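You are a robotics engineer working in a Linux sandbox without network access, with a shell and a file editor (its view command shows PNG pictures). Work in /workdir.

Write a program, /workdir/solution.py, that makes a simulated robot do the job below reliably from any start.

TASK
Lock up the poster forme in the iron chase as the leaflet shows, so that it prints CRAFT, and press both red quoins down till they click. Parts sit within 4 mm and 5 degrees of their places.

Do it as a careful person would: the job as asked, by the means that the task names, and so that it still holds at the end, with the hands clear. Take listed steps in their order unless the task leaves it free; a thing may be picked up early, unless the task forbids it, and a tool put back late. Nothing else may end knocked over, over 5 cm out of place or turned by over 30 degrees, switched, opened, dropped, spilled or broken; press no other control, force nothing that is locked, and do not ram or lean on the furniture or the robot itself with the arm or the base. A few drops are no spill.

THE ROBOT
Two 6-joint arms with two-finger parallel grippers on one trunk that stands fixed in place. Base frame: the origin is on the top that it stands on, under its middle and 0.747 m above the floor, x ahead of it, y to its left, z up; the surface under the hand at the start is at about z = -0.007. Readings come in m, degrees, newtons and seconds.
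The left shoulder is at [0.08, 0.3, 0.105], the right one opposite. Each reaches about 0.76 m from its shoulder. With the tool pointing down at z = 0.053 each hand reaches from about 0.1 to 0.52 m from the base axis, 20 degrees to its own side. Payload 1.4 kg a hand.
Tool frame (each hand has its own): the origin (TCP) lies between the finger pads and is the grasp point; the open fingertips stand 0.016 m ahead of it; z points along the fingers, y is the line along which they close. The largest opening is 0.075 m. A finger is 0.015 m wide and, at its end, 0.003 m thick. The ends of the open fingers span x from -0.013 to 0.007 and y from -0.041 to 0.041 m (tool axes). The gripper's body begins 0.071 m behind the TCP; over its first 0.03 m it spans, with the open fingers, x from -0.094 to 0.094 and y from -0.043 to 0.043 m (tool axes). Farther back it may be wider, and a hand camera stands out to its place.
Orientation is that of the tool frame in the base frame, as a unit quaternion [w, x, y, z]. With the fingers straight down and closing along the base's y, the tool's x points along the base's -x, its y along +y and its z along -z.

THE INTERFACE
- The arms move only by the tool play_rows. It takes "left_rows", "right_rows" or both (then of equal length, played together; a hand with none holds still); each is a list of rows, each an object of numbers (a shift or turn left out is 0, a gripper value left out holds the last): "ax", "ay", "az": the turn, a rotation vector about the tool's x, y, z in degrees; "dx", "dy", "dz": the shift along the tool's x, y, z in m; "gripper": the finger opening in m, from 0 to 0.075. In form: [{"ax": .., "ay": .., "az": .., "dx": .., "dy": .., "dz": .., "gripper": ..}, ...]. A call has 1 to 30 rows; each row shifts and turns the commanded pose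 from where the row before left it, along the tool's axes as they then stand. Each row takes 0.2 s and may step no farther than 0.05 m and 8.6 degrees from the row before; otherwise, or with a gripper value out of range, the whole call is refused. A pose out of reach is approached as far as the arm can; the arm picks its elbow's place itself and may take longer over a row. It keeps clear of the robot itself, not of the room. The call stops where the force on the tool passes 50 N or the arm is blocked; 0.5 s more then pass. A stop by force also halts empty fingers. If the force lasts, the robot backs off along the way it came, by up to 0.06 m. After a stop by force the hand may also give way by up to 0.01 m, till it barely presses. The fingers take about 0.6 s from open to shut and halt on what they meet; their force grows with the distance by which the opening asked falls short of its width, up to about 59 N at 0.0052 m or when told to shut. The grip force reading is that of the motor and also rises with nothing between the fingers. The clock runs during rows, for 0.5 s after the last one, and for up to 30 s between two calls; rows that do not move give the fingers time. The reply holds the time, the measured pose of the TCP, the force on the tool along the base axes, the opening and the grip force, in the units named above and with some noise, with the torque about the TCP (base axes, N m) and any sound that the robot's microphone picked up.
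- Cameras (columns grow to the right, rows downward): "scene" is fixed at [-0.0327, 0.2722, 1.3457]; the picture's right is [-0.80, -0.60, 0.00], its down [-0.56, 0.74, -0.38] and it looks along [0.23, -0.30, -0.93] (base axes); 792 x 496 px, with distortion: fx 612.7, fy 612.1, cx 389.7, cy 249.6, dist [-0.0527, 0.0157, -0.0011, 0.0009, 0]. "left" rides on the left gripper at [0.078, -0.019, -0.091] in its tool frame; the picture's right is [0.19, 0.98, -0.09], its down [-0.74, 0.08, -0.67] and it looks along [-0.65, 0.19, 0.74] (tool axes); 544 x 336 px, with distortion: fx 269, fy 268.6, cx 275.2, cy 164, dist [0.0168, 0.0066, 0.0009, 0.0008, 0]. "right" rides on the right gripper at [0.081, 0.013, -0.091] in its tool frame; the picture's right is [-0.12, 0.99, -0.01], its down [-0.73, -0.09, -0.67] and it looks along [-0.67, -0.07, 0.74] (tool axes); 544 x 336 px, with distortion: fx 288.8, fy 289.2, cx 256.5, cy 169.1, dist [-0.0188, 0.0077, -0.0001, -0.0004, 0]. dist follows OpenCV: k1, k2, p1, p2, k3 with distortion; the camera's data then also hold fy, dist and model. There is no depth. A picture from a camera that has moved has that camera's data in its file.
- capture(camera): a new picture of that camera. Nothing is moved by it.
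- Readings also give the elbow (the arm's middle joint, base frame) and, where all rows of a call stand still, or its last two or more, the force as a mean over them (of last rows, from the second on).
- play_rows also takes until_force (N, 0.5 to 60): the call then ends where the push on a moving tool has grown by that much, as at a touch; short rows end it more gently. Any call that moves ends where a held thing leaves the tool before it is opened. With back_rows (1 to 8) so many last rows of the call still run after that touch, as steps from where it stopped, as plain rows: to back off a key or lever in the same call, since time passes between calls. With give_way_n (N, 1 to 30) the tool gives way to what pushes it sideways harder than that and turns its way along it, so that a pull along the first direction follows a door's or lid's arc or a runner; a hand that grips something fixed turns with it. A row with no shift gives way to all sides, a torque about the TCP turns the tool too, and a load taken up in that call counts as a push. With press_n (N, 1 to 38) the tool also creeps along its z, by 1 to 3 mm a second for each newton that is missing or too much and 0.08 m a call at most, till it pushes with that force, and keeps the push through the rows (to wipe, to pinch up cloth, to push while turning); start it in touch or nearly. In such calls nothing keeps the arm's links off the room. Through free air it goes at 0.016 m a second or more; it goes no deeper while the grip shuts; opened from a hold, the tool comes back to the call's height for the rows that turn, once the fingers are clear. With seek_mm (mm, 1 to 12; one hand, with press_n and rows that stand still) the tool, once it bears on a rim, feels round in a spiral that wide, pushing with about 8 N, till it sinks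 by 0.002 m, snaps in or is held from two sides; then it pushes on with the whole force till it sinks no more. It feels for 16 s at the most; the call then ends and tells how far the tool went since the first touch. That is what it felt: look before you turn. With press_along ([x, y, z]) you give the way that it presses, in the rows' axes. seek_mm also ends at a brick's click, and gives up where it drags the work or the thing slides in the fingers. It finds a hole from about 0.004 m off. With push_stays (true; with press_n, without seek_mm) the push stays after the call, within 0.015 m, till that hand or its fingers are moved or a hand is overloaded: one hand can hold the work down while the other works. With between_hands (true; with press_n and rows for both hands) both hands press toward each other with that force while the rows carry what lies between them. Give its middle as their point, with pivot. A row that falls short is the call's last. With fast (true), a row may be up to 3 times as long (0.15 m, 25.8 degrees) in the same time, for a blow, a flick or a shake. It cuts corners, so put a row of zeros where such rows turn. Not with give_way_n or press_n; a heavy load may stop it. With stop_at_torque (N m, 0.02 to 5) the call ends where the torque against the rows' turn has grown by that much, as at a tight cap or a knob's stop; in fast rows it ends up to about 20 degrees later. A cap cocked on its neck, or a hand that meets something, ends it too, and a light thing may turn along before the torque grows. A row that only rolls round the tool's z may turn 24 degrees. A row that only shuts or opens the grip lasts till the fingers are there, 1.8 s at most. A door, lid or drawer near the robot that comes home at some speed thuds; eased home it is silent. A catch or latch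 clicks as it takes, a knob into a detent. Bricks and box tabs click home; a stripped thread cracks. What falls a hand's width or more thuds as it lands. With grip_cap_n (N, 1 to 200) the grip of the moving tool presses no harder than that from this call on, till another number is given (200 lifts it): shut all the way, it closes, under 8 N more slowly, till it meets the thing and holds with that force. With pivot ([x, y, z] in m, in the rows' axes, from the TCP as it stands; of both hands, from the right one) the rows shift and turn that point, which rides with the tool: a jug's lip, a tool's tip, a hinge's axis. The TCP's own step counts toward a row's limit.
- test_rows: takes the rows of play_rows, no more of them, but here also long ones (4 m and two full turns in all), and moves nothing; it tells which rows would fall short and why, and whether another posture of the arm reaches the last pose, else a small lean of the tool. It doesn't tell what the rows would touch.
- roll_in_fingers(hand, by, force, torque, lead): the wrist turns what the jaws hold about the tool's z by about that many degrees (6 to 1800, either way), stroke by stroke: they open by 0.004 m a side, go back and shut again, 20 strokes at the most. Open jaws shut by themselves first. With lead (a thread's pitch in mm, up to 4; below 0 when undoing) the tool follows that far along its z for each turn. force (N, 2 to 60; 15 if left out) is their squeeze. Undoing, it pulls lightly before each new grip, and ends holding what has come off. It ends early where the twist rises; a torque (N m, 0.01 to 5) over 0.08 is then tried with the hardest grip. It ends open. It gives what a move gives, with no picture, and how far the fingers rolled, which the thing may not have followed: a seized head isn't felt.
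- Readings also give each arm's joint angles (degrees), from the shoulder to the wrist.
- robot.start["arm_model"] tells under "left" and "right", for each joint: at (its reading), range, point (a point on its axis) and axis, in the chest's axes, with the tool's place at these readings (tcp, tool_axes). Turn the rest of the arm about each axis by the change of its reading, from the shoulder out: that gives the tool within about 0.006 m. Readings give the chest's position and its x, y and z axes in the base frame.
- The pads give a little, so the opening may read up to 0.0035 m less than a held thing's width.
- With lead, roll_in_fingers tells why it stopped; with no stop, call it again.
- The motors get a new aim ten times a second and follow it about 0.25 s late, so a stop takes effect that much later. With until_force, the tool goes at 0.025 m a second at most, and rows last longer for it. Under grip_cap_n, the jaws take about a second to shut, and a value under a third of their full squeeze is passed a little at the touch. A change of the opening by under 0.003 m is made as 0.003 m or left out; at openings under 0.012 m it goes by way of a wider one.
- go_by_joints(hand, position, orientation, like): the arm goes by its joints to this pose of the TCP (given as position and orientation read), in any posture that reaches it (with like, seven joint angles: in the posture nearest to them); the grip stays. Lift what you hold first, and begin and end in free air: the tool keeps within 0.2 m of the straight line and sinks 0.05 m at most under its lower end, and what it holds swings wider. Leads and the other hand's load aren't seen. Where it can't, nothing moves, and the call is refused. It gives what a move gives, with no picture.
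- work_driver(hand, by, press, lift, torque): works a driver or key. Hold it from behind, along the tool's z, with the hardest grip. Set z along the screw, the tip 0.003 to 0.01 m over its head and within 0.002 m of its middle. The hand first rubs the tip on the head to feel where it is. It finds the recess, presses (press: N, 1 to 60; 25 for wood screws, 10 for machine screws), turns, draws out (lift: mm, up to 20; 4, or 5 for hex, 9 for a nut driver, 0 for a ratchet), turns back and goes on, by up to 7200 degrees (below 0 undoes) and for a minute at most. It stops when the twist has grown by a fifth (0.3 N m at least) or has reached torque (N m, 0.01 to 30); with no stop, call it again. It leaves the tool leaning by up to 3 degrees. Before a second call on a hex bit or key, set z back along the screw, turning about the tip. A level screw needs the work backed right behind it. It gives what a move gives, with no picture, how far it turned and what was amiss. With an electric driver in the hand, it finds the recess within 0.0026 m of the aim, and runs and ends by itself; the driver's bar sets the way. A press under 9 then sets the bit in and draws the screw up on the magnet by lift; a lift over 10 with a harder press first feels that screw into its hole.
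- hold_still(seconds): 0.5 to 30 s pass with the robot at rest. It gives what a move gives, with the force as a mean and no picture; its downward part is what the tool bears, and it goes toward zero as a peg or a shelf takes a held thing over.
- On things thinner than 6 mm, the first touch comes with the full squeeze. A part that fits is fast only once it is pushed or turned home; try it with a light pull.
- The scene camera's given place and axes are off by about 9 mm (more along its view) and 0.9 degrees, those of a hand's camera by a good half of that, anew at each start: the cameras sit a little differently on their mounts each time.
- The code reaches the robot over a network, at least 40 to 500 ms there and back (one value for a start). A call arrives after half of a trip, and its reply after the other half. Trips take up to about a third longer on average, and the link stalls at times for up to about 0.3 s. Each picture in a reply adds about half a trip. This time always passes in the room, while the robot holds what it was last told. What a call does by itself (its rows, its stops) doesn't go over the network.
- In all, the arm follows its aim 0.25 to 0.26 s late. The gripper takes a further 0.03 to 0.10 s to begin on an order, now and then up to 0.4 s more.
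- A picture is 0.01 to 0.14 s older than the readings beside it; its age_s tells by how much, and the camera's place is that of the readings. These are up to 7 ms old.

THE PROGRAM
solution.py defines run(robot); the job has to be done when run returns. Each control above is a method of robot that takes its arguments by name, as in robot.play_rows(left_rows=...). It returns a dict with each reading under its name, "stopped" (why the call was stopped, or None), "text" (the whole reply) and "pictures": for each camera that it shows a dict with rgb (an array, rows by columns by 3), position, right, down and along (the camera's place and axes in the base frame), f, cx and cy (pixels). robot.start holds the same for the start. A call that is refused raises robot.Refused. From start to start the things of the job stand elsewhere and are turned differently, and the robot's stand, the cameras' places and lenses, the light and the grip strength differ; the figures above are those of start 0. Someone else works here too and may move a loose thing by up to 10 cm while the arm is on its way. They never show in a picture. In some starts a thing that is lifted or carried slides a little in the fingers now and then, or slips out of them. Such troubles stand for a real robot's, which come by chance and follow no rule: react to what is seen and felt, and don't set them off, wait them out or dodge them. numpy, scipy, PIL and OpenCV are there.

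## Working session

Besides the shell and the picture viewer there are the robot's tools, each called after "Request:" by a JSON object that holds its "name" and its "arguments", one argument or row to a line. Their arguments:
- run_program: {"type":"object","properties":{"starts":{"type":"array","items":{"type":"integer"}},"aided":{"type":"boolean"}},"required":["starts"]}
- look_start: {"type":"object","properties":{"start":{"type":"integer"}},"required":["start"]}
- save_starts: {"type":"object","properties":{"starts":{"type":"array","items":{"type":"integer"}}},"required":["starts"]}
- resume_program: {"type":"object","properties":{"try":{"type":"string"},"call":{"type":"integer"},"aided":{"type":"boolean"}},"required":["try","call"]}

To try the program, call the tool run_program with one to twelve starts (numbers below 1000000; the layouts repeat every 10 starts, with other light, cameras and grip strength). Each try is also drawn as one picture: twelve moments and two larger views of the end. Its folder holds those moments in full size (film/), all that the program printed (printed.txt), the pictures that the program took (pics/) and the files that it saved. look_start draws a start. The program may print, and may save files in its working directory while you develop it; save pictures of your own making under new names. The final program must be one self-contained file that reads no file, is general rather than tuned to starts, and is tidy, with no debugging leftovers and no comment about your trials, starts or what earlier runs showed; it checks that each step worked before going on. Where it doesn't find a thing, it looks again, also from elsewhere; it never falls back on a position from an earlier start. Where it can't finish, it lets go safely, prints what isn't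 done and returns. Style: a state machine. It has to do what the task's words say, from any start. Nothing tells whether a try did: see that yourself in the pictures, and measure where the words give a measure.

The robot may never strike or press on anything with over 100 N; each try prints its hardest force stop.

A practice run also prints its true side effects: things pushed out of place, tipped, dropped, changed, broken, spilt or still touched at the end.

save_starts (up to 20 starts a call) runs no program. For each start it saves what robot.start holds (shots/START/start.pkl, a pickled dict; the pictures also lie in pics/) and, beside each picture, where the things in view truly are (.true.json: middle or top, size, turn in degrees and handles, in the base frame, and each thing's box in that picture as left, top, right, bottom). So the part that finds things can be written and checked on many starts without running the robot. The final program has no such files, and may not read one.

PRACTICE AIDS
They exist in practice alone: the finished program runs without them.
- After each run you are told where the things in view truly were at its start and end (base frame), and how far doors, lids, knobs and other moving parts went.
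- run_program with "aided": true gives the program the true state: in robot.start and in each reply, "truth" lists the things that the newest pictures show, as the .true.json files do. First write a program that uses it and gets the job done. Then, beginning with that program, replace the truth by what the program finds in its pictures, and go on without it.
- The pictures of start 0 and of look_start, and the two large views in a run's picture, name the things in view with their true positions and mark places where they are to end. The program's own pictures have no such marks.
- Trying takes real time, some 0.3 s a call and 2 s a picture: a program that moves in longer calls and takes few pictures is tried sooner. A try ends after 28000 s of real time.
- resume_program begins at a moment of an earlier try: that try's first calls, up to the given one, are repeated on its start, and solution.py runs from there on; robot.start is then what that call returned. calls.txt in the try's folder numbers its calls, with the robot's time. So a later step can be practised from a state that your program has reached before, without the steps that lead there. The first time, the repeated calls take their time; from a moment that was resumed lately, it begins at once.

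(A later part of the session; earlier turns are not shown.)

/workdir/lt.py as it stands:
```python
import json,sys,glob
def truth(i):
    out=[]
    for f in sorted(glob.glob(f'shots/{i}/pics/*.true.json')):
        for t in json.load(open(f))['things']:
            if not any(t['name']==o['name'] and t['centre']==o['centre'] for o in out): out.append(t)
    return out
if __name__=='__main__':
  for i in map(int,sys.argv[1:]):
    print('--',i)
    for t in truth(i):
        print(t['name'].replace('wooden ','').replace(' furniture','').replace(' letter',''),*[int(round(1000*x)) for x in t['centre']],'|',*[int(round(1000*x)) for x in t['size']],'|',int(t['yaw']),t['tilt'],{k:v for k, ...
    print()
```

```bash
cd /workdir && cat src/d_world.py
```

```text
# --------------------------------------------------------------- world model

class Body:
    """A frame with an uncertain pose on its parent: the table (None), a hand or another body."""

    def __init__(self, kind, slot):
        self.kind, self.slot, self.shape = kind, slot, SHAPES.get(kind)
        self.parent, self.pose = None, np.eye(4)


View = namedtuple('View', 'hand joints sway opening picture')
JOINT_ERRORS = np.array([[.06] * 6, [.002, .002, .002, .01, .01, .01], [.003] * 6, [.003] * 6, [.002] * 6])


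def looseness(body, place, turn):
    """The covariance of a body that slides and turns on what carries it: a top, or the finger pads."""
    normal = body.pose[1 if body.parent in SIDE else 2, :3]
    spread = np.zeros((6, 6))
    spread[:3, :3] = turn ** 2 * np.outer(normal, normal)
    spread[3:, 3:] = place ** 2 * (np.eye(3) - np.outer(normal, normal))
    return spread


class World:
    """A Kalman filter over the arms' errors, the scale of the job and the poses of its things.

    A joint's true angle is its reading plus an offset, a sag under load, play toward the
    load, play against the last motion, and a drift that fades as the arm moves on.
    """

    def __init__(self, start):
        self.scale, self.P = 1.0, np.array([[0.04 ** 2]])
        self.frames, self.things, self.gains = [], [], {hand: np.ones(3) for hand in SIDE}
        self.errors, self.error_slot, self.base, self.mount, self.given_mount, self.posture = {}, {}, {}, {}, {}, {}
        for hand in SIDE:
            self.errors[hand], self.error_slot[hand] = np.zeros(JOINT_ERRORS.shape), self.extend(JOINT_ERRORS.size)
            self.given_mount[hand] = inv(tool_reading(start, hand)) @ camera_reading(start['pictures'][hand])
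            self.base[hand] = self.add('base', None, shift(*SHOULDER[hand]))
            self.mount[hand] = self.add('mount', hand, self.given_mount[hand])
            self.forget(self.mount[hand].slot, [.007, .007, .007, .004, .004, .008])
            self.posture[hand] = joint_reading(start, hand)
        self.loosen()

    def extend(self, count):
        self.P = np.pad(self.P, (0, count))
        return slice(len(self.P) - count, len(self.P))

    def forget(self, slot, sigmas):
        self.P[slot] = self.P[:, slot] = 0
        self.P[slot, slot] = np.diag(np.square(sigmas))

    def add(self, kind, parent, pose):
        body = Body(kind, self.extend(6))
        self.frames.append(body)
        if body.shape:
            self.things.append(body)
        self.put(body, parent, pose, 0.05, 0.2)
        return body

    def put(self, body, parent, pose, place, turn):
        body.parent, body.pose = parent, pose
        self.forget(body.slot, np.repeat([.015, 0.7 * MM] if parent in SIDE else [.002, 0.2 * MM], 3))
        self.doubt(body, place, turn)

    def doubt(self, body, place, turn):
        self.P[body.slot, body.slot] += looseness(body, place, turn)

    def vagueness(self, body):
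        return np.sqrt(np.diag(self.P)[body.slot][3:].max())

    def loosen(self):
        """Keeps the estimates but drops their certainty, so that the pictures can be weighed afresh."""
        self.forget(slice(0, 1), [0.04])
        for hand in SIDE:
            self.forget(self.error_slot[hand], JOINT_ERRORS.ravel())
            self.forget(self.base[hand].slot, [.02, .02, .001, .015, .015, .015])
        for body in self.things:
            self.put(body, None, flat(body.pose), 0.03, 0.1)

    def all(self, kind):
        return [body for body in self.things if body.kind == kind]

    def on(self, parent):
        return [body for body in self.things if body.parent == parent]

    def joint_causes(self, hand, q, sway):
        torque = gravity_torque(hand, q)
        return np.stack(np.broadcast_arrays(1, torque, np.tanh(torque / 0.05), sway, 1), -2)

    def joint_error(self, hand, q, sway):
        return (self.errors[hand] * self.joint_causes(hand, q, sway)).sum(-2)

    def stand(self, hand):
        return self.base[hand].pose @ shift(*-SHOULDER[hand])

    def tool(self, hand, q, sway):
        return self.stand(hand) @ forward(hand, q + self.joint_error(hand, q, sway))

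    def linearised(self, body, view):
        """The pose of a body (or of the view's hand) over the table, and its derivative by the state."""
        J = np.zeros((6, len(self.P)))
        if body is None:
            return np.eye(4), J
        if body == view.hand:
            causes = self.joint_causes(body, view.joints, view.sway)
            L = self.stand(body) @ links(body, view.joints + (self.errors[body] * causes).sum(0))
            axes = joint_axes(body, L)
            twists = np.c_[axes, np.cross(L[:6, :3, 3], axes)].T
            J[:, self.error_slot[body]] = np.hstack([twists * cause for cause in causes])
            J[:, self.base[body].slot] = adjoint(self.base[body].pose)
            return L[-1], J
        T, J = self.linearised(body.parent, view)
        J[:, body.slot] += adjoint(T @ body.pose)
        return T @ body.pose, J

    def camera(self, view):
        return self.tool(view.hand, view.joints, view.sway) @ self.mount[view.hand].pose

    def place_of(self, body):
        return body.pose if body.parent is None else body.parent.pose @ body.pose

    def expect(self, view, body):
        """The body (or the hand) as the view should show it, and the derivative of that pose."""
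        (camera, by_camera), (pose, by_pose) = (self.linearised(b, view) for b in (self.mount[view.hand], body))
        relative, J = inv(camera) @ pose, adjoint(inv(pose)) @ (by_pose - by_camera)
        if body == view.hand:
            return Item(gripper(round(view.opening / MM, 1)), relative, 1), J
        J[3:, 0] = -relative[:3, :3].T @ relative[:3, 3] / self.scale
        return Item(body.shape, relative, self.scale), J

    def scenery(self, view, but=None):
        camera, held = inv(self.camera(view)), inv(self.mount[view.hand].pose)
        items = [Item(b.shape, held @ b.pose if b.parent == view.hand else camera @ self.place_of(b), self.scale)
                 for b in self.things if b is not but and b.parent != OTHER[view.hand]]
        return [item for item in items if apply(item.pose, item.shape.corners)[:, 2].min() > 0.005]

    def attend(self, view):
        """Makes this the view in hand: the drift fades, and the fingers are masked."""
        keep = 0.97 * np.exp(-np.abs(view.joints - self.posture[view.hand]).max() / (25 * DEG))
        self.posture[view.hand] = view.joints
        drift = slice(self.error_slot[view.hand].stop - 6, self.error_slot[view.hand].stop)
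        self.errors[view.hand][-1] *= keep
        self.P[drift] *= keep
        self.P[:, drift] *= keep
        self.P[drift, drift] += np.diag(JOINT_ERRORS[-1] ** 2) * (1 - keep ** 2)
        view.picture.clear = view.picture.valid & ~grow(covered(view.picture, [self.expect(view, view.hand)[0]]), 5)

    def fuse(self, view, body, match, limit=np.inf):
        """Takes a match in, unless it surprises by more than the limit."""
        item, J = self.expect(view, body)
        lever = self.P @ J.T
        spread = J @ lever
        blend = np.linalg.inv(np.eye(6) + match.information @ spread)
        expected = frame(item.pose[:3, :3], item.pose[:3, 3] * match.scale / item.scale)
        pull = -blend @ (match.information @ step_of(inv(match.pose) @ expected) + match.gradient)
        if pull @ spread @ pull > limit:
            return False
        change = lever @ pull
        self.P -= lever @ blend @ match.information @ lever.T
        self.P = (self.P + self.P.T) / 2
        self.scale += change[0]
        for hand in SIDE:
            self.errors[hand] += change[self.error_slot[hand]].reshape(-1, 6)
        for other in self.frames:
            other.pose = other.pose @ motion(change[other.slot])
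        return True

    def in_sight(self, view, body):
        item = self.expect(view, body)[0]
        return view.picture.lookup(view.picture.clear, apply(item.pose, item.shape.points[::5] * item.scale)).mean()

    def measure(self, view, body, slack=0.0):
        """Looks for the body where it is expected, or up to about `slack` from there: the match or None."""
        if self.in_sight(view, body) < 0.2:
            return None
        for loose in sorted({0.0, slack / 2}):
            item, J = self.expect(view, body)
            turn = min(2 * loose / body.shape.size.max(), 0.15)
            spread = 2 * J @ self.P @ J.T + looseness(body, 0.5 * MM + loose, 0.005 + turn)
            match = locate(view.picture, item, self.scenery(view, body), spread)
            if convincing(match):
                self.doubt(body, loose, turn)
                if self.fuse(view, body, match, 30):
                    return match
        return None

    def fit_hand(self, views):
        """Finds where the camera sits on the hand, and its white balance, from the grey fingers."""
        greys = []
        for view in views:
            item, J = self.expect(view, view.hand)
            match = locate(view.picture, item, [], J @ self.P @ J.T + np.diag([0] * 3 + [MM ** 2] * 3))
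            if match and match.support > 0.5:
                self.fuse(view, view.hand, match)
            greys.append(view.picture.rgb[shrink(covered(view.picture, [item]), 10)].mean(0))
        grey = np.mean(greys, 0)
        self.gains[views[0].hand] = grey.mean() / grey


def flat(pose, z=0.0):
    """The pose laid flat at that height."""
    return frame(rz(yaw_of(pose)), (*pose[:2, 3], z))


def covered(picture, items):
    if not items:
        return np.zeros_like(picture.valid)
    return Sketch(picture, items, (np.zeros(2, int), np.array([picture.width, picture.height])), 1).labels > 0


def convincing(match, support=0.65):
    return match is not None and match.count > 20 and match.support > support and match.misfit < 0.22


# ------------------------------------------------------------ finding things

Blob = namedtuple('Blob', 'uv spot length width whole')


def on_plane(camera, picture, uv, z):
    rays = picture.rays(uv) @ camera[:3, :3].T
    return camera[:3, 3] + rays * (z - camera[2, 3]) / np.minimum(rays[..., 2:], -1e-3)


def blobs(camera, picture, mask):
    """The patches of a mask that could be parts lying within reach."""
    found, inner = [], shrink(picture.clear, 2)
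    for contour in cv2.findContours(mask.astype('u1'), cv2.RETR_EXTERNAL, cv2.CHAIN_APPROX_NONE)[0]:
        uv = contour[:, 0]
        middle, sides, _ = cv2.minAreaRect(on_plane(camera, picture, uv, 0.015)[:, :2].astype('f4'))
        spot = np.array([*middle, 0.015])
        near = min(np.linalg.norm(spot[:2] - shoulder[:2]) for shoulder in SHOULDER.values()) < 0.63
        steep = np.linalg.norm(spot - camera[:3, 3]) < 1.9 * camera[2, 3]
        if near and steep and spot[0] > -0.08 and 0.025 < max(sides) < 0.3 and 0.008 < min(sides) < 0.13:
            found.append(Blob(picture.project(apply(inv(camera), spot)), spot, max(sides), min(sides),
                              inner[uv[:, 1], uv[:, 0]].all()))
    return found


def free_spread(pose, tilt, turn, across, along):
    """A covariance that is wider along the line of sight."""
    sight = unit(pose[:3, :3].T @ pose[:3, 3])
    spread = np.diag(np.square([tilt, tilt, turn, across, across, across]))
    spread[3:, 3:] += np.outer(sight, sight) * along ** 2
    return spread


def find_chase(world, views):
    """Finds the chase by the red mark on its rim, or near where it was: (view, match) or None."""
    guesses, mark = [], shift(*np.multiply(MARKS[0][1], -MM * world.scale))
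    for view in views:
        camera, picture = world.camera(view), view.picture
        seeds = [([frame(rz(a * DEG), blob.spot) @ mark for a in range(0, 360, 8)], 8)
                 for blob in blobs(camera, picture, (picture.cues[..., 1] > 0.5) & picture.clear)
                 if blob.length < 0.07 and blob.width < 0.025]
        seeds += [([known.pose @ frame(rz(a * DEG)) for a in range(-30, 31, 6)], int(0.1 * picture.f / camera[2, 3]))
                  for known in world.all('chase') if world.in_sight(view, known) > 0.6]
        for poses, margin in seeds:
            results = rank(picture, [Item(SHAPES['chase'], inv(camera) @ pose, world.scale) for pose in poses], margin)
            _, share, pose = max(results, key=lambda result: result[0])
            guesses.append((share, view, Item(SHAPES['chase'], pose, world.scale)))
    matches = []
    for _, view, item in sorted(guesses, key=lambda guess: -guess[0])[:8]:
        inside = [Item(b.shape, item.pose @ b.pose, world.scale) for b in world.things if isinstance(b.parent, Body)]
        spread = free_spread(item.pose, .05, .05, .004, .02)
        match = locate(view.picture, item, inside, spread)
        match = match and refine(view.picture, item._replace(pose=match.pose), inside, spread)
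        if convincing(match, 0.78) and match.count > 100:
            matches.append((view, match))
    return max(matches, key=lambda m: m[1].support ** 4 * m[1].count, default=None)


def identify(world, view, blob):
    """The part that explains a blob best: (kind, match) or None."""
    camera, picture = world.camera(view), view.picture
    hue = sample(blur(picture.cues, 6), blob.uv[None])[0]
    kinds = [kind for kind, shape in SHAPES.items() if kind != 'chase' and ('quoin' in kind) == (hue[1] > hue[0])
             and shape.size.max() < 1.15 * blob.length + 0.015]
    margin = int((0.012 + blob.width / 4) * picture.f / np.linalg.norm(blob.spot - camera[:3, 3]))
    guesses, taken = [], covered(picture, world.scenery(view))
    for kind in kinds:
        shape = SHAPES[kind]
        turns = range(0, 180 if kind in PLAIN else 360, 15 if shape.size.max() < 0.06 else 6)
        turned = [Item(shape, inv(camera) @ frame(rz(a * DEG), (*blob.spot[:2], 0)), world.scale) for a in turns]
        results = rank(picture, turned, margin, taken)
        first = int(np.argmax([result[0] for result in results]))
        for k in {first, first if kind in PLAIN else (first + len(turns) // 2) % len(turns)}:
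            guesses.append((*results[k], kind))
    guesses.sort(key=lambda guess: -guess[0])
    matches = []
    for gain, share, pose, kind in guesses[:5]:
        if share > 0.3 and gain > 0.7 * guesses[0][0]:
            item, spread = Item(SHAPES[kind], pose, world.scale), free_spread(pose, .02, .08, .002, 0.04 * pose[2, 3])
            match = locate(picture, item, world.scenery(view), spread)
            match = match and refine(picture, item._replace(pose=match.pose), world.scenery(view), spread, ((3, 2),))
            if convincing(match, 0.85) and match.residue < 0.6:
                matches.append((kind, match))
    return max(matches, key=lambda m: m[1].support - 2 * m[1].residue, default=None)


def unexplained(world, view):
    """The wooden or red patches of a view that no known thing accounts for."""
    picture, camera = view.picture, world.camera(view)
    warm = (picture.cues[..., :2].sum(2) > 0.4) & picture.clear & ~grow(covered(picture, world.scenery(view)), 4)
    radius = int(0.006 * picture.f / camera[2, 3]) + 1
    return blobs(camera, picture, shrink(grow(warm, radius), radius))


def discover(world, views):
    """Adds the parts that the views show and the world lacks, each from the view that shows it best."""
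    def remoteness(entry):
        sight = world.camera(entry[0])[:3, 3] - entry[1].spot
        return sight @ sight / sight[2] * (1 if entry[1].whole else 1.6)

    for view, blob in sorted(((v, b) for v in views for b in unexplained(world, v)), key=remoteness):
        if any(gap_to(world, body, blob.spot) < 0.008 for body in world.things if body.parent is None):
            continue
        world.attend(view)
        kind, match = identify(world, view, blob) or (None, None)
        if match and (blob.whole or kind not in PLAIN):
            camera = world.camera(view)
            pose = camera @ match.pose
            pose[:3, 3] = on_plane(camera, view.picture, view.picture.project(match.pose[:3, 3]), 0)
            body = world.add(kind, None, flat(pose))
            if kind not in SPARE_LETTERS and not world.fuse(view, body, match, 40):
                world.things.remove(body)


def gap_to(world, body, points):
    """How far points lie from a body's outline, seen from above."""
    local = apply(inv(flat(world.place_of(body))), points)[..., :2]
    return np.linalg.norm(np.maximum(np.abs(local) - body.shape.size[:2] * world.scale / 2, 0), axis=-1)


def map_table(world, views):
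    """Calibrates both arms on the things in the views, and finds those things."""
    order = {}
    for view in views:
        world.attend(view)
    for hand in ('left', 'right', 'left'):
        own = [view for view in views if view.hand == hand]
        found = hand not in order and find_chase(world, own)
        if found:
            first, match = found
            world.attend(first)
            if not world.all('chase'):
                world.add('chase', None, flat(world.camera(first) @ match.pose))
            world.fuse(first, world.all('chase')[0], match)
            order[hand] = sorted(own, key=lambda view: np.abs(view.joints - first.joints).sum())
    if len(order) < 2:
        return False
    views = list(itertools.chain(*order.values()))
    recount(world, views)
    discover(world, views)
    sightings = recount(world, views)
    world.loosen()
    for view, matches in zip(views, sightings):
        world.attend(view)
        for body in world.things:
            if matches.get(body):
                world.fuse(view, body, matches[body], 30)
    return True


def recount(world, views):
    """Measures every thing in every view, and strikes those that the views don't bear out."""
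    votes, sightings = {body: 0 for body in world.things if body.kind not in SPARE_LETTERS}, []
    for view in views:
        world.attend(view)
        sightings.append({body: world.measure(view, body) for body in votes
                          if world.in_sight(view, body) > (0.2 if body.kind == 'chase' else 0.7)})
        for body, match in sightings[-1].items():
            votes[body] += (1 if match else -0.7) / np.linalg.norm(world.camera(view)[:3, 3] - body.pose[:3, 3]) ** 3
    world.things = [body for body in world.things if votes.get(body, 1) > 0 or body.kind == 'chase']
    return sightings


# ----------------------------------------------------------------- obstacles

CELL = 0.005
GRID = np.stack(np.meshgrid(np.arange(-0.25, 0.85, CELL), np.arange(-0.95, 0.95, CELL), [0.0], indexing='ij'), -1)[:, :, 0]
TALLEST = 0.3


def cell_of(points):
    index = np.rint((points[..., :2] - GRID[0, 0, :2]) / CELL).astype(int)
    return index[..., 0].clip(0, GRID.shape[0] - 1), index[..., 1].clip(0, GRID.shape[1] - 1)


def bare_table(world, view):
    """The pixels that show the table top itself: large, smooth and of its hue."""
    picture = view.picture
    pixels = np.dstack(np.meshgrid(np.arange(picture.width), np.arange(picture.height)))
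    x, y, _ = np.moveaxis(on_plane(world.camera(view), picture, pixels, 0), -1, 0)
    hues = blur(picture.hues, 1.2)
    slope = np.hypot(*np.gradient(hues[..., 2]))
    smooth = picture.clear & (slope < 0.012 + 1.5 * np.median(slope)) & ~covered(picture, world.scenery(view))
    sure = smooth & (x > 0.12) & (x < 0.45) & (np.abs(y) < 0.68)
    if sure.sum() < 2000:
        return np.zeros_like(sure)
    tint = blur(hues, 1.5) - np.median(hues[sure], 0)
    alike = smooth & (np.hypot(tint[..., 0], tint[..., 1]) < 0.04) & (np.abs(tint[..., 2] + 0.1) < 0.45)
    _, labels, stats, _ = cv2.connectedComponentsWithStats(shrink(alike, 2).astype('u1'))
    large = stats[:, cv2.CC_STAT_AREA] > 6000
    good = large | (np.bincount(labels[sure], minlength=len(large)) > 0.3 * stats[:, cv2.CC_STAT_AREA])
    return grow(good[labels] & (labels > 0), 5)


def carve(world, views):
    """How high unknown things may stand on each cell, given the sight lines that reach the table."""
    heights = np.full(GRID.shape[:2], TALLEST)
    for view in views:
        world.attend(view)
        known = covered(view.picture, world.scenery(view))
        free = (bare_table(world, view) | grow(known, 7)) & view.picture.clear
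        for z in np.arange(0, TALLEST, 0.015):
            open_cells = heights > z
            passed = view.picture.lookup(free, apply(inv(world.camera(view)), GRID[open_cells] + (0, 0, z)))
            heights[open_cells] = np.where(passed, z, heights[open_cells])
    return ndimage.grey_opening(heights, size=3)
```

```bash
cd /workdir && cat src/e_plan.py src/f_arm.py; cat t2.py dv.py ed.py
```

```text
# ------------------------------------------------------------------ planning

def both_sides(balls):
    return np.array([(x, side * y, z, radius) for x, y, z, radius in balls for side in (1, -1)]) * MM


# Balls (x, y, z, radius) in tool axes; those of the fingers ride outward with the opening.
FINGER_BALLS = both_sides([(2.5, 1.5, 13, 2), (-6, 1.5, 13, 2), (3, 2.5, 0, 2.5), (-17, 2.5, 0, 2.5), (2, 3.5, -13, 3.5),
                           (-28, 3.5, -13, 3.5), (-2, 8, -35, 8), (-38, 8, -35, 8), (-5, 12, -58, 14), (-50, 12, -58, 14)])
HAND_BALLS = both_sides([(-3, 45, -75, 16), (-70, 20, -85, 25), (-14, 20, -85, 22), (-46, 0, -129, 30),
                         (72, 12, -110, 24), (36, 3, -125, 18), (-44, 0, -170, 33)])
# The balls that the robot itself keeps off its own body, roughly.
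GUARD_BALLS = both_sides([(0, 42, 12, 13), (-3, 59, -61, 16), (-76, 46, -42, 26), (-70, 20, -80, 25),
                          (69, 15, -117, 19), (36, 3, -128, 18)])
MOTOR_BALLS = np.array([(52, 0, -50, 37), (0, 0, 0, 40)]) * MM
LEVELS = np.array([.02, .03, .045, .06, .09, .12, .15, .21, TALLEST])
HOVER = 0.045
Grasp = namedtuple('Grasp', 'hand approach hold width cost')


def centres(frames, balls):
    return np.swapaxes(frames[..., :3, :3] @ balls[:, :3].T, -1, -2) + frames[..., None, :3, 3]


def to_segment(points, a, b):
    along = np.subtract(b, a)
    t = np.clip(((points - a) * along).sum(-1) / (along * along).sum(-1), 0, 1)
    return np.linalg.norm(points - a - t[..., None] * along, axis=-1)


def shortfall(gap, wanted):
    return np.maximum(1 - gap / wanted, 0) ** 2


def body_gap(hand, q):
    """The gap between the hand and the robot's own column, upper arm and mast."""
    L = links(hand, q)
    points = np.concatenate([centres(L[..., 6, :, :], GUARD_BALLS), centres(L[..., 3, :, :], MOTOR_BALLS)], -2)
    upper = centres(L[..., 1, :, :], np.array([(.019, 0, 0), (.01, 0, .264), (0, .035, 0), (0, -.035, 0)]))
    gaps = [to_segment(points, SHOULDER[hand] * (1, 1, 0), SHOULDER[hand] * (1, 1, 0.8)) - 0.045,
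            to_segment(points, upper[..., 0:1, :], upper[..., 1:2, :]) - 0.042,
            to_segment(points, upper[..., 2:3, :], upper[..., 3:4, :]) - 0.036,
            to_segment(points, (-.011, 0, 0), (-.063, 0, 0.8)) - 0.026, to_segment(points, (0, 0, 0), (0, 0, .032)) - 0.044]
    return (np.min(gaps, 0) - np.r_[GUARD_BALLS[:, 3], MOTOR_BALLS[:, 3]]).min(-1)


class Planner:
    """Rates tool poses by reach and clearance, and finds grasps, free spots and paths."""

    def __init__(self, world):
        self.world = world
        self.set_obstacles(np.zeros(GRID.shape[:2]))

    def set_obstacles(self, heights):
        for hand in SIDE:
            x, y, _ = np.moveaxis(apply(inv(self.world.stand(hand)), GRID), -1, 0)
            heights = np.where((x < 0.13) & (np.abs(y) < 0.44), np.minimum(heights, 0.02), heights)
        layers = [heights > below + MM for below in np.r_[0, LEVELS[:-1]]]
        self.distances = np.dstack([(ndimage.distance_transform_edt(~layer) - ndimage.distance_transform_edt(layer))
                                    if layer.any() else np.full(layer.shape, 200) for layer in layers]).astype('f4') * CELL

    def obstacle_gap(self, points):
        beside, above = self.distances[cell_of(points)], np.float32(points[..., 2:] - LEVELS)
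        outside = np.hypot(np.maximum(beside, 0), np.maximum(above, 0))
        return (outside + np.minimum(np.maximum(beside, above), 0)).min(-1)

    def thing_gap(self, points, ignore):
        gap = np.ones(points.shape[:-1])
        for body in self.world.things:
            if body not in ignore and body.parent not in SIDE:
                half = body.shape.size * self.world.scale / 2
                local = np.abs(apply(inv(self.world.place_of(body)), points) - (0, 0, half[2])) - half
                gap = np.minimum(gap, np.linalg.norm(np.maximum(local, 0), axis=-1) + np.minimum(local.max(-1), 0))
        return gap

    def strain(self, hand, poses, opening, ignore=(), load=None, room=4 * MM):
        """A cost for each tool pose: about 0 if easy, over 5 if tight, infinite if out of reach."""
        world, cost = self.world, np.full(poses.shape[:-2], np.inf)
        true = inverse(hand, inv(world.stand(hand)) @ poses)
        read = true - world.joint_error(hand, true, 0)
        margin = np.minimum(np.minimum(true, read) - LIMITS[:, 0], LIMITS[:, 1] - np.maximum(true, read)).min(-1)
        able = margin > 2 * DEG
        poses, true, read = poses[able], true[able], read[able]
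        fingers = FINGER_BALLS + np.sign(FINGER_BALLS) * (0, opening / 2, 0, 0)
        if load:
            fingers = np.vstack([fingers, np.pad(apply(load.pose, load.shape.points[::12] * world.scale), ((0, 0), (0, 1)))])
        tips, palm = centres(poses, fingers), centres(poses, HAND_BALLS)
        motors = centres(world.stand(hand) @ links(hand, true)[..., 3, :, :], MOTOR_BALLS)
        near = np.minimum(self.thing_gap(tips, ignore), self.obstacle_gap(tips) - 3 * MM) - fingers[:, 3]
        low = np.minimum(self.thing_gap(palm, ()), palm[..., 2]) - HAND_BALLS[:, 3]
        far = self.obstacle_gap(np.concatenate([palm, motors], -2)) - np.r_[HAND_BALLS[:, 3], MOTOR_BALLS[:, 3]]
        own = np.minimum(body_gap(hand, read), body_gap(hand, true) + 8 * MM)
        cost[able] = (2 * shortfall(margin[able], 12 * DEG) + 8 * shortfall(near.min(-1), room)
                      + 10 * shortfall(low.min(-1), 10 * MM) + 4 * shortfall(far.min(-1), 25 * MM)
                      + 4 * shortfall(own, 18 * MM))
        return cost

    def visit(self, hand, poses, opening, ignore=()):
        """The cost of coming down to each pose from above."""
        return np.maximum(self.strain(hand, poses, opening, ignore),
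                          self.strain(hand, shift(z=HOVER) @ poses, opening, ignore))

    def grasps(self, body):
        """The ways to take a lying body: tool poses in its frame, before and after the fingers close."""
        size = body.shape.size * self.world.scale
        up = int(np.argmax(np.abs(body.pose[2, :3])))
        down = -np.sign(body.pose[2, up]) * np.eye(3)[up]
        bite = {'strip': 9, 'quoin': 8}.get(body.kind.split()[-1], 14) * MM
        for across in (axis for axis in range(3) if axis != up and size[axis] < 0.06):
            length = size[3 - up - across]
            offsets = (0,) if length < 0.08 else (0, -0.15, 0.15, -0.3, 0.3)
            for sign, pitch, roll, offset in itertools.product((1, -1), range(-32, 33, 8), (0, -12, 12), offsets):
                closing = sign * np.eye(3)[across]
                upright = frame(np.array([np.cross(closing, down), closing, down]).T, (0, 0, size[2] / 2))
                tip = upright @ shift(offset * length, 0, bite - size[up] / 2 - abs(pitch) * 0.05 * MM)
                hold = tip @ frame(ry(pitch * DEG)) @ TIP_TO_TOOL
                approach = tip @ frame(rx(roll * DEG) @ ry(pitch * DEG)) @ TIP_TO_TOOL
                cost = (pitch / 20) ** 2 + (offset / 0.17) ** 2 + (2.5 + 60 * size[across]) * bool(roll)
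                yield Grasp(None, approach, hold, size[across], cost)

    def rated(self, grasps, pose, ignore, field):
        """The grasps, for either hand, that reach a body at this pose, with that cost added."""
        rated = []
        for hand, width in itertools.product(SIDE, {grasp.width for grasp in grasps}):
            some = [g for g in grasps if g.hand in (None, hand) and g.width == width]
            if some:
                costs = self.visit(hand, pose @ np.array([getattr(g, field) for g in some]), width + GAPE, ignore)
                rated += [g._replace(hand=hand, cost=g.cost + c) for g, c in zip(some, costs) if c < 60]
        return sorted(rated, key=lambda grasp: grasp.cost)

    def free_spots(self, body):
        """Poses in which the body could lie on the table with room all round."""
        x, y, yaw = np.mgrid[0.13:0.47:0.025, -0.55:0.56:0.025, 0:2 * np.pi:np.pi / 8].reshape(3, -1)
        spots = frame(rz(yaw), np.c_[x, y, 0 * x])
        half = body.shape.size * self.world.scale / 2
        outline = np.array(list(itertools.product(np.linspace(-1, 1, 3 + int(half[0] / 0.012)), (-1, 0, 1), [0.1]))) * half
        points = centres(spots, outline)
        gap = np.minimum(self.thing_gap(points, [body]), self.obstacle_gap(points) - 8 * MM).min(-1)
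        return spots[gap > 12 * MM], 2 * shortfall(gap[gap > 12 * MM], 30 * MM)

    def relays(self, body, start, firsts, seconds, goal):
        """For each first grasp, the best spot to set the body down for one of the second grasps."""
        spots, costs = self.free_spots(body)
        way = sum(np.linalg.norm(spots[:, :2, 3] - end[:2, 3], axis=1) for end in (start, goal))
        keep = np.argsort(costs + 4 * way)[:2500]
        spots, costs = spots[keep], (costs + 4 * way)[keep]
        costs = costs + np.min([g.cost + self.visit(g.hand, spots @ g.hold, g.width + GAPE, [body]) for g in seconds], 0)
        spots, costs = spots[costs < 60], costs[costs < 60]
        for grasp in firsts if len(spots) else ():
            total = grasp.cost + costs + self.visit(grasp.hand, spots @ grasp.hold, grasp.width + GAPE, [body])
            if total.min() < np.inf:
                yield grasp._replace(cost=total.min()), spots[total.argmin()]

    def paths(self, hand, start, goal, opening, load):
        """Ways between two tool poses, as lists of poses, the clearest first."""
        stand, random = self.world.stand(hand), np.random.default_rng(0)
        ends = inverse(hand, inv(stand) @ np.array([start, goal]))
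        count = 3 + int(np.abs(ends[1] - ends[0]).max() / (15 * DEG))
        blend = np.array([np.interp(np.linspace(0, 3, 3 * count + 1), range(4), row) for row in np.eye(4)]).T
        straight = np.linspace(ends[0], ends[1], 4)
        for scatter, tries in ((0, 1), (1, 250)):
            knots = np.tile(straight, (tries, 1, 1))
            size = scatter * random.uniform(0.2, 1, (tries, 1, 1))
            noise = random.normal(size=(tries, 1, 6)) + 0.6 * random.normal(size=(tries, 2, 6))
            knots[:, 1:3] += size * noise @ DETOURS
            heights = np.tile(np.linspace(start[2, 3], goal[2, 3], 4), (tries, 1))
            heights[:, 1:3] += size[:, 0] * random.uniform(0, 0.09, (tries, 1))
            poses = stand @ forward(hand, blend @ knots)
            if max(start[2, 3], goal[2, 3]) < 0.15:
                poses[..., 2, 3] = heights @ blend.T
            strain = self.strain(hand, poses, opening, (), load, 12 * MM)
            excess = np.maximum(strain - np.minimum(np.maximum(strain[:, :1], strain[:, -1:]), 100), 0).max(1)
            costs = excess + strain[:, 1:-1].mean(1) + size[:, 0, 0]
            for k in np.argsort(costs)[:6]:
                if costs[k] < np.inf and excess[k] < (15 if scatter else 0.5):
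                    yield poses[k, 1:]


TIP_TO_TOOL = shift(1.6 * MM, 0, -15.3 * MM)
GAPE = 18 * MM
DETOURS = np.radians([[15, 0, 0, 0, 0, 0], [0, -22, 28, -6, 0, 0], [0, -10, 0, 0, 0, 0],
                      [0, 0, 0, 12, 0, 0], [0, 0, 0, 0, 8, 0], [0, 0, 0, 0, 0, 40]])


# ---------------------------------------------------------------------- arms

class Setback(Exception):
    """A step did not go as planned."""


class Arm:
    """One arm, moved to true poses over the table in spite of its errors and its friction."""

    def __init__(self, robot, hand, world, planner):
        self.robot, self.hand, self.world, self.planner = robot, hand, world, planner
        self.joints, self.sway = joint_reading(robot.start, hand), np.zeros(6)
        self.lag = np.outer((-1, 1), np.radians([.25, .5, .55, .33, .33, .33]))
        self.command, self.sounds = None, []
        self.absorb(robot.start)

    @property
    def pose(self):
        return self.world.tool(self.hand, self.joints, self.sway)

    @property
    def load(self):
        return next(iter(self.world.on(self.hand)), None)

    def absorb(self, reply):
        joints = inverse(self.hand, tool_reading(reply, self.hand))
        self.sway = np.clip(self.sway + (joints - self.joints) / (0.3 * DEG), -1, 1)
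        self.joints, self.opening, self.reply = joints, reply[self.hand + '_opening'], reply

    def anchor(self):
        """Makes the commanded pose known again by commanding the pose that the arm is in."""
        self.command = forward(self.hand, self.joints)
        x, y, z, w = Rotation.from_matrix(self.command[:3, :3]).as_quat().tolist()
        try:
            self.absorb(self.robot.go_by_joints(hand=self.hand, position=self.command[:3, 3].tolist(), orientation=[w, x, y, z],
                                                like=np.insert(np.degrees(self.joints), 2, 0).tolist()))
        except self.robot.Refused:
            pass

    def rows(self, postures, pace):
        """Rows through these commanded joint angles, `pace` long and easing out, and the poses after each."""
        if self.command is None:
            self.anchor()
        knots = np.vstack([inverse(self.hand, self.command), postures])
        poses = forward(self.hand, knots)
        steps = np.array([step_of(T) for T in inv(poses[:-1]) @ poses[1:]])
        lengths = np.max([np.linalg.norm(steps[:, 3:], axis=1) / pace, np.linalg.norm(steps[:, :3], axis=1) / (6 * DEG),
                          np.abs(np.diff(knots, axis=0)).max(1) / (6 * DEG)], 0)
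        marks = np.r_[0, np.cumsum(lengths + 1e-6)]
        count = int(np.ceil(marks[-1])) + (2 if marks[-1] > 1 else 0)
        speeds = np.minimum(np.minimum(np.arange(1, count + 1) * 0.5, np.arange(count, 0, -1) ** 2 * 0.13), 1)
        times = np.cumsum(speeds) / speeds.sum() * marks[-1]
        poses = forward(self.hand, np.array([np.interp(times, marks, column) for column in knots.T]).T)
        steps = [step_of(inv(a) @ b) / np.repeat([DEG, 1], 3) for a, b in zip([self.command, *poses], poses)]
        return [dict(zip(('ax', 'ay', 'az', 'dx', 'dy', 'dz'), step.tolist())) for step in steps], poses

    def play(self, rows, **options):
        self.absorb(self.robot.play_rows(**{self.hand + '_rows': rows}, **options))
        self.sounds += [self.reply['text']] * ('click' in self.reply['text'].lower())
        if self.reply['stopped'] or options:
            self.command = None
        if self.reply['stopped'] and not options:
            raise Setback(f"the {self.hand} arm stopped: {self.reply['stopped']}")

    def drive(self, postures, pace=0.035, opening=None):
        rows, poses = self.rows(postures, pace)
        if opening is not None:
            rows[0]['gripper'] = float(min(opening, 0.075))
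        before = self.joints
        for k in range(0, len(rows), 29):
            self.play(rows[k:k + 29] + [{}])
            self.command = poses[:k + 29][-1]
        sure = (np.abs(self.joints - before) > 0.15 * DEG) & (np.abs(self.sway) > 0.5)
        side, trail = (self.sway > 0).astype(int)[sure], (np.atleast_2d(postures)[-1] - self.joints)[sure]
        self.lag[side, sure] += 0.25 * np.clip(trail - self.lag[side, sure], -0.4 * DEG, 0.4 * DEG)

    def readings_for(self, poses):
        """The joint readings along a way through these true poses, and each joint's sense of motion."""
        true = inverse(self.hand, inv(self.world.stand(self.hand)) @ np.array([self.pose, *poses]))
        sway = np.array(list(itertools.accumulate(np.diff(true, axis=0) / (0.15 * DEG),
                                                  lambda a, b: np.clip(a + b, -1, 1), initial=self.sway)))
        return (true - self.world.joint_error(self.hand, true, sway))[1:], sway[1:]

    def commands_for(self, poses):
        joints, sway = self.readings_for(poses)
        return joints + self.lag.mean(0) + sway * np.diff(self.lag, axis=0) / 2

    def allows(self, poses):
        rows = self.rows(self.commands_for(poses), 0.04)[1]
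        ends = rows[np.unique(np.linspace(0, len(rows) - 1, 30).round().astype(int))]
        steps = [step_of(inv(a) @ b) / np.repeat([DEG, 1], 3) for a, b in zip([self.command, *ends], ends)]
        rows = [dict(zip(('ax', 'ay', 'az', 'dx', 'dy', 'dz'), step.tolist())) for step in steps]
        return 'short' not in self.robot.test_rows(**{self.hand + '_rows': rows})['text']

    def way_to(self, goal, opening, then=()):
        """A clear way to the goal, from which the arm can go on through `then`; None if there is none."""
        ways = self.planner.paths(self.hand, self.pose, goal, max(opening or 0, self.opening), self.load)
        return next((way for way in ways if self.allows([*way, *then])), None)

    def travel(self, goal, opening=None):
        way = self.way_to(goal, opening)
        if way is None:
            raise Setback(f'the {self.hand} arm has no clear way')
        self.drive(self.commands_for(way), 0.025 if self.load else 0.035, opening)

    def miss(self, goal):
        step = step_of(inv(goal) @ self.pose)
        return np.hypot(np.linalg.norm(step[3:]), 0.06 * np.linalg.norm(step[:3]))

    def slide(self, goal, pace=0.01, within=np.inf, opening=None):
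        """Goes straight to the goal, then corrects until the tool is `within` reach of it."""
        start = self.pose
        step = step_of(inv(start) @ goal)
        self.drive(self.commands_for([start @ motion(step * t) for t in (0.05, 0.3, 0.6, 1)]), pace, opening)
        for _ in range(5):
            if self.miss(goal) < within:
                break
            aim = inverse(self.hand, self.command)
            fresh, error = self.commands_for([goal])[0], self.readings_for([goal])[0][0] - self.joints
            self.drive([np.where(error * (aim - self.joints) > 0, aim + error, fresh)], 0.002)

    def lift(self, height=HOVER):
        self.slide(shift(z=height) @ self.pose, 0.012)

    def grip(self, opening):
        self.play([{'gripper': float(min(opening, 0.075))}, {}, {}])

    def look(self):
        data = self.robot.capture(camera=self.hand)['pictures'][self.hand]
        joints = inverse(self.hand, camera_reading(data) @ inv(self.world.given_mount[self.hand]))
        view = View(self.hand, joints, self.sway, self.opening, Picture(data, self.world.gains[self.hand]))
        self.world.attend(view)
        return view
from dv import *
import lib
def kind_of(n):
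    return n.split()[1].upper() if 'letter' in n else 'arrow' if 'arrow' in n else 'chase' if 'chase' in n else n.replace('wedge ','').replace('furniture ','')
def load(f):
    log=pickle.load(open(f,'rb'));W=World(log[0][1]);views=[];last={h:np.zeros(6) for h in SIDE}
    def mk(e):
        h=e[0];p=e[2]['pictures'][h];q=inverse(h,camera_reading(p)@inv(W.given_mount[h]));sw=np.clip((q-last[h])/.01,-1,1);last[h]=q
        return View(h,q,sw,e[1][h+'_opening'],Picture(p))
    for h in SIDE:
        vs=[mk(e) for e in log if e[0]==h];W.fit_hand(vs[:4])
        for v in vs: v.picture.balance(W.gains[h])
        views+=vs[4:]
    return log,W,views
def compare(W,log):
    tr={}
    for e in log:
        for t in e[2].get('truth',[]):
            if kind_of(t['name']) in SHAPES: tr[(t['name'],round(t['centre'][0],2))]=t
    out=[];A=[];B=[]
    for b in W.things:
        c=[t for t in tr.values() if np.linalg.norm(b.pose[:2,3]-t['centre'][:2])<.04]
        t=min(c,key=lambda t:np.linalg.norm(b.pose[:2,3]-t['centre'][:2])) if c else None
        if t is None: out.append(f'{b.kind}?{b.pose[:2,3].round(2)}')
        elif kind_of(t['name'])!=b.kind or abs(wrap(yaw_of(b.pose)/DEG-t['yaw']-90*(b.kind=='short quoin'),180 if b.kind in PLAIN else 360))>8: out.append(f"WRONG {b.kind} is {t['name']} tilt {t['tilt']} ")
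        elif b.kind not in SPARE_LETTERS: A.append(b.pose[:2,3]);B.append(t['centre'][:2])
    miss=[k for k in SHAPES if len(W.all(k))<1+(k=='long strip')]
    s=''
    if len(A)>2:
        a=np.array(A)@(1,1j);b=np.array(B)@(1,1j);k=np.polyfit(a,b,1);ch=[t for t in tr.values() if 'chase' in t['name']][0]
        s=f'sim scale {abs(k[0]):.4f} rot {np.angle(k[0])/DEG:.1f} res {abs(np.polyval(k,a)-b).max()*1000:.1f} true s {(ch["size"][0]+ch["size"][1])/.404:.3f}'
    print(f's {W.scale:.3f}',s,'missing',miss,out)
if __name__=='__main__':
  for f in sorted(glob.glob('runs/007*/log.pkl')):
    if len(sys.argv)>1 and f.split('start')[1].split('/')[0] not in sys.argv[1:]: continue
    t0=time.time();log,W,views=load(f);ok=map_table(W,views);print(f[9:17],ok,round(time.time()-t0),end=' ');compare(W,log);sys.stdout.flush()
    n=f.split('start')[1].split('/')[0];W.H=carve(W,views);pickle.dump(W,open(f'v/W{n}.pkl','wb'))
    im=cv2.applyColorMap((W.H/.3*255).astype('u1'),cv2.COLORMAP_TURBO)
    for b in W.things: im[gap_to(W,b,GRID)==0]=255 if b.kind!='chase' else 128
    cv2.imwrite(f'v/H{n}.png',im[::-1,::-1])
    if len(sys.argv)==2:
        ims=[]
        for v in views: W.attend(v);ims.append(overlay(v.picture,[W.expect(v,v.hand)[0]]+W.scenery(v)))
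        mont(ims[:9],3);mont(ims[9:],3,'v/b.png')
from lib import *
import pickle,glob,time,sys
from mont import mont
np.set_printoptions(precision=3,suppress=True,linewidth=170)
def overlay(pic,items,s=1,gain=1,only=None):
    im=cv2.resize(np.clip(pic.rgb[...,::-1]*gain*110/pic.level,0,255).astype('u1'),None,fx=s,fy=s,interpolation=cv2.INTER_CUBIC)
    for k,it in enumerate(items[:only]):
        sk=Sketch(pic,[it]+items[:k]+items[k+1:],fine=2)
        for u in sk.edges()[1]:
            x,y=np.rint((u+.5)*s-.5).astype(int); im[y:y+1+(s>2),x:x+1+(s>2)]=(255,255,0) if k%2 else (255,0,255)
    return im
def sub(f,a,b,n=1):
    import glob
    p=glob.glob(f'/workdir/src/{f}_*.py')[0];s=open(p).read()
    assert s.count(a)>=1 and (n==0 or s.count(a)==n),(f,s.count(a),a)
    open(p,'w').write(s.replace(a,b))
def between(f,a,b,new):
    import glob
    p=glob.glob(f'/workdir/src/{f}_*.py')[0];s=open(p).read()
    assert s.count(a)==1,(s.count(a),a)
    i=s.index(a);j=s.index(b,i+1) if b else len(s)
    open(p,'w').write(s[:i]+new+s[j:])
```

```bash
cd /workdir && export OMP_NUM_THREADS=1 OPENBLAS_NUM_THREADS=1 && cat build.sh && ./build.sh && time python3 t2.py 23; cat sv.py; cat src/dev.py; ls runs runs/012*; ls v | head -50
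```

```text
#!/bin/bash
cd /workdir; cat src/[a-h]_*.py > lib.py
start23/ True 31 s 0.946 sim scale 1.0050 rot -0.7 res 1.0 true s 0.953 missing ['E'] []
def run(robot):
    s = robot.start; log = [('start', s, s)]
    def go(h, q): return gbj(robot, h, fk(h, np.radians(q)))
    def grip(h, w): return robot.play_rows(**{h + '_rows': [{'gripper': w}, {}]})
    PARK = [-30, -35, 100, 74, 90, 0]
    for h in SIDE: go(h, [np.degrees(joints_of(s, h)[0])] + PARK[1:]); go(h, PARK)
    for h in SIDE:
        go(h, [0, -15, 110, 74, 70, 105])
        for w in (0.075, 0.05, 0.025, 0.0):
            r = grip(h, w); log.append((h, r, robot.capture(camera=h), 'finger'))
        for q in ([-95, -25, 95, 74, 62, 105], [-50, -5, 80, 74, 62, 105], [-10, -25, 95, 74, 62, 105], [25, -5, 80, 74, 62, 105], [42, -25, 100, 74, 70, 105],
                  [70, 0, 70, 74, 120, -105], [40, -35, 105, 74, 112, -105], [-5, -5, 80, 74, 118, -105], [-45, -35, 105, 74, 112, -105]):
            try:
                r = go(h, q); log.append((h, r, robot.capture(camera=h), fk(h, np.radians(q))))
            except robot.Refused as e: print(q, e)
        go(h, PARK)
    log.append(('scene', r, robot.capture(camera='scene')))
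    pickle.dump(log, open('log.pkl', 'wb'))

import pickle, time
def cam_of(p):
    return frame(np.array([p['right'], p['down'], p['along']]).T, p['position'])
def look_pose(hand, X, eye, at, pref=0):
    z = np.array(at, float) - eye; z /= np.linalg.norm(z)
    x = np.cross(z, [0.01, 0.002, 1]); x /= np.linalg.norm(x)
    best = None
    for a in range(-180, 180, 5):
        T = frame(np.array([x, np.cross(z, x), z]).T @ rz(np.radians(a)), eye) @ inv(X)
        if ok(hand, T, 3) and T[2,3] > 0.06:
            q = ik(hand, T)
            c = abs(q[5] - np.radians(pref)) + abs(q[4] - np.pi / 2)
            if best is None or c < best[0]: best = (c, T)
def gbj(robot, hand, T):
    q = np.insert(np.degrees(ik(hand, T)), 2, 0)
    return robot.go_by_joints(hand=hand, position=[float(x) for x in T[:3, 3]], orientation=quat(T[:3, :3]), like=[float(x) for x in q])
def show(r, h, T=None):
    P = pose_of(r, h)
    e = '' if T is None else ('err', ((P[:3, 3] - T[:3, 3]) * 1000).round(1).tolist(), np.degrees(Rot.from_matrix(P[:3, :3] @ T[:3, :3].T).as_rotvec()).round(1).tolist(), np.degrees(joints_of(r,h)-ik(h,T)).round(1).tolist())
    print(round(r['time'], 1), r[h + '_position'], r[h + '_wrist_force'], r[h+'_opening'], r['stopped'], list(r['pictures']), *e)
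runs:
002_start1
003_start0
004_start0
004_start3
005_start0
005_start4
006_start0
006_start4
007_start2
007_start20
007_start21
007_start23
007_start24
007_start26
007_start27
007_start28
007_start29
007_start5
008_start15
009_start28
010_start28
011_start0
012_start1
012_start8

runs/012_start1:
calls.txt
film
film.png
log.pkl
pics
printed.txt
solution.py

runs/012_start8:
calls.txt
film
film.png
log.pkl
pics
printed.txt
solution.py
H2.png
H20.png
H21.png
H23.png
H24.png
H26.png
H27.png
H28.png
H29.png
H5.png
W2.pkl
W20.pkl
W21.pkl
W23.pkl
W24.pkl
W26.pkl
W27.pkl
W28.pkl
W29.pkl
W5.pkl
a.png
b.png
hues.pkl
m0.png
m12.png
m16.png
m4.png
m8.png
mask_left.png
mask_right.png
o0
o1.txt
o2.txt
real	0m34.020s
user	0m33.707s
sys	0m0.336s
```

View /workdir/start0/pics/000_scene.png

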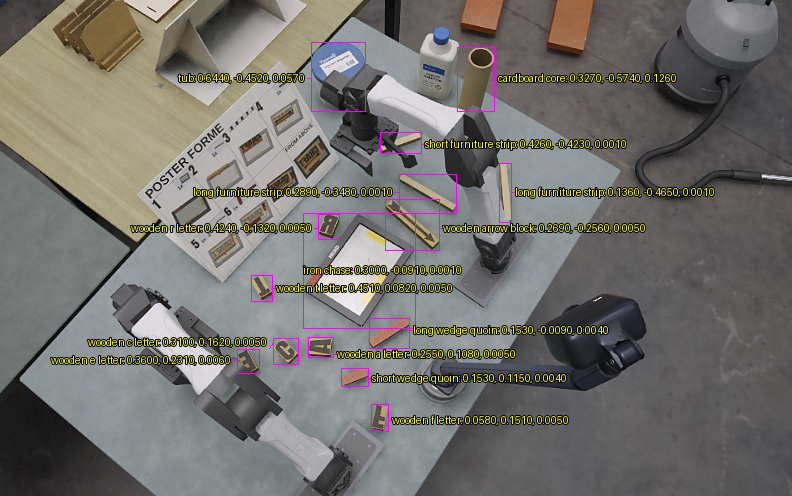

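```bash
cd /workdir && ls runs/012_start1/pics runs/011_start0/pics runs/003_start0/pics runs/002_start1/pics; cat runs/012_start1/printed.txt | tail -20; cat runs/012_start1/calls.txt | head -20; python3 lt.py 0
```

```text
runs/002_start1/pics:
000_left.json
000_left.png
000_right.json
000_right.png
000_scene.json
000_scene.png

runs/003_start0/pics:
000_left.json
000_left.png
000_right.json
000_right.png
000_scene.json
000_scene.png
021_right.json
021_right.png
024_right.json
024_right.png
026_right.json
026_right.png
028_right.json
028_right.png
031_right.json
031_right.png
033_right.json
033_right.png
035_right.json
035_right.png

runs/011_start0/pics:
000_left.json
000_left.png
000_right.json
000_right.png
000_scene.json
000_scene.png

runs/012_start1/pics:
000_left.json
000_left.png
000_right.json
000_right.png
000_scene.json
000_scene.png
{'stopped': None, 'text': "left hand would fall short: row 8, 9, 10 (row 8: the arm would meet the robot's body; short by 0.021 m and 5.0 degrees; no clear posture reaches the last pose from here)", 'left hand would fall short': "row 8, 9, 10 (row 8: the arm would meet the robot's body; short by 0.021 m and 5.0 degrees; no clear posture reaches the last pose from here)", 'truth': [{'name': 'iron chase', 'centre': [0.287, -0.169, -0.002], 'size': [0.229, 0.163, 0.016], 'yaw': -89.0, 'tilt': 0, 'foot_top_z': [-0.01, 0.006]}, {'name': 'wooden t letter', 'centre': [0.243, 0.064, 0.001], 'size': [0.028, 0.049, 0.023], 'yaw': 113.0, 'tilt': 0, 'foot_top_z': [-0.01, 0.013]}, {'name': 'wooden f letter', 'centre': [0.094, -0.105, 0.001], 'size': [0.027, 0.049, 0.023], 'yaw': -145.0, 'tilt': 0, 'foot_top_z': [-0.01, 0.013]}, {'name': 'wooden a letter', 'centre': [0.126, 0.041, 0.001], 'size': [0.037, 0.049, 0.023], 'yaw': 82.0, 'tilt': 0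, 'foot_top_z': [-0.01, 0.013]}, {'name': 'wooden r letter', 'centre': [0.116, 0.17, 0.001], 'size': [0.034, 0.049, 0.023], 'yaw': 23.0, 'tilt': 0, 'foot_top_z': [-0.01, 0.013]}, {'name': 'wooden c letter', 'centre': [0.379, 0.021, 0.001], 'size': [0.03, 0.049, 0.023], 'yaw': 177.0, 'tilt': 0, 'foot_top_z': [-0.01, 0.013]}, {'name': 'wooden arrow block', 'centre': [0.327, -0.317, 0.001], 'size': [0.157, 0.025, 0.023], 'yaw': 179.0, 'tilt': 0, 'foot_top_z': [-0.01, 0.013]}, {'name': 'long furniture strip', 'centre': [0.127, -0.58, -0.002], 'size': [0.157, 0.017, 0.016], 'yaw': 19.0, 'tilt': 0, 'foot_top_z': [-0.01, 0.006]}, {'name': 'long furniture strip', 'centre': [0.285, -0.407, -0.002], 'size': [0.157, 0.017, 0.016], 'yaw': 7.0, 'tilt': 0, 'foot_top_z': [-0.01, 0.006]}, {'name': 'short furniture strip', 'centre': [0.318, -0.476, -0.002], 'size': [0.107, 0.017, 0.016], 'yaw': 0.0, 'tilt': 0, 'foot_top_z': [-0.01, 0.006]}, {'name': 'long wedge quoin', 'centre': [0.169, -0.364, 0.001], 'size': [0.097, 0.019, 0.021], 'yaw': 82.0, 'tilt': 0, 'foot_top_z': [-0.01, 0.011]}, {'name': 'short wedge quoin', 'centre': [0.046, 0.089, 0.001], 'size': [0.019, 0.054, 0.021], 'yaw': 31.0, 'tilt': 0, 'foot_top_z': [-0.01, 0.011]}, {'name': 'wooden k letter', 'centre': [0.413, 0.161, 0.001], 'size': [0.038, 0.053, 0.022], 'yaw': -120.0, 'tilt': 0, 'foot_top_z': [-0.01, 0.012]}, {'name': 'poster forme leaflet', 'centre': [0.576, -0.119, 0.123], 'size': [0.42, 0.193, 0.265], 'yaw': -86.0, 'tilt': 0, 'foot_top_z': [-0.01, 0.255]}, {'name': 'developer tank', 'centre': [0.352, -0.71, 0.055], 'size': [0.12, 0.12, 0.13], 'yaw': -4.0, 'tilt': 0, 'foot_top_z': [-0.01, 0.12]}], 'pictures': {}}
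1 1.2 s go_by_joints
2 1.4 s test_rows
3 1.6 s test_rows
4 1.8 s test_rows
5 2.0 s test_rows
6 2.1 s test_rows
7 2.4 s test_rows
8 2.5 s test_rows
9 2.7 s test_rows
10 2.9 s test_rows
11 3.1 s test_rows
12 3.3 s test_rows
13 3.5 s test_rows
14 3.7 s test_rows
15 3.8 s test_rows
16 4.0 s test_rows
17 4.2 s test_rows
18 4.4 s test_rows
19 4.6 s test_rows
20 4.8 s test_rows
-- 0
iron chase 300 -91 1 | 228 162 15 | -86 0 ; t 451 82 5 | 28 49 22 | 70 0 ; f 58 151 5 | 27 49 22 | 25 0 ; a 255 108 5 | 37 49 22 | -56 0 ; r 424 -132 5 | 33 49 22 | -162 0 ; c 310 162 5 | 30 49 22 | 84 0 ; arrow block 269 -256 5 | 156 25 22 | -7 0 ; long strip 136 -465 1 | 156 16 15 | -53 0 ; long strip 289 -348 1 | 156 16 15 | 4 0 ; short strip 426 -423 1 | 106 16 15 | -120 0 ; long wedge quoin 153 -9 4 | 97 19 21 | 70 0 ; short wedge quoin 153 115 4 | 19 54 21 | -31 0 ; k 387 303 5 | 35 48 22 | -68 0 ; e 360 231 6 | 25 49 24 | -111 0 ; cardboard core 327 -574 126 | 56 56 265 | 11 0 ; tub 644 -452 57 | 132 132 128 | -110 0 ; 
```

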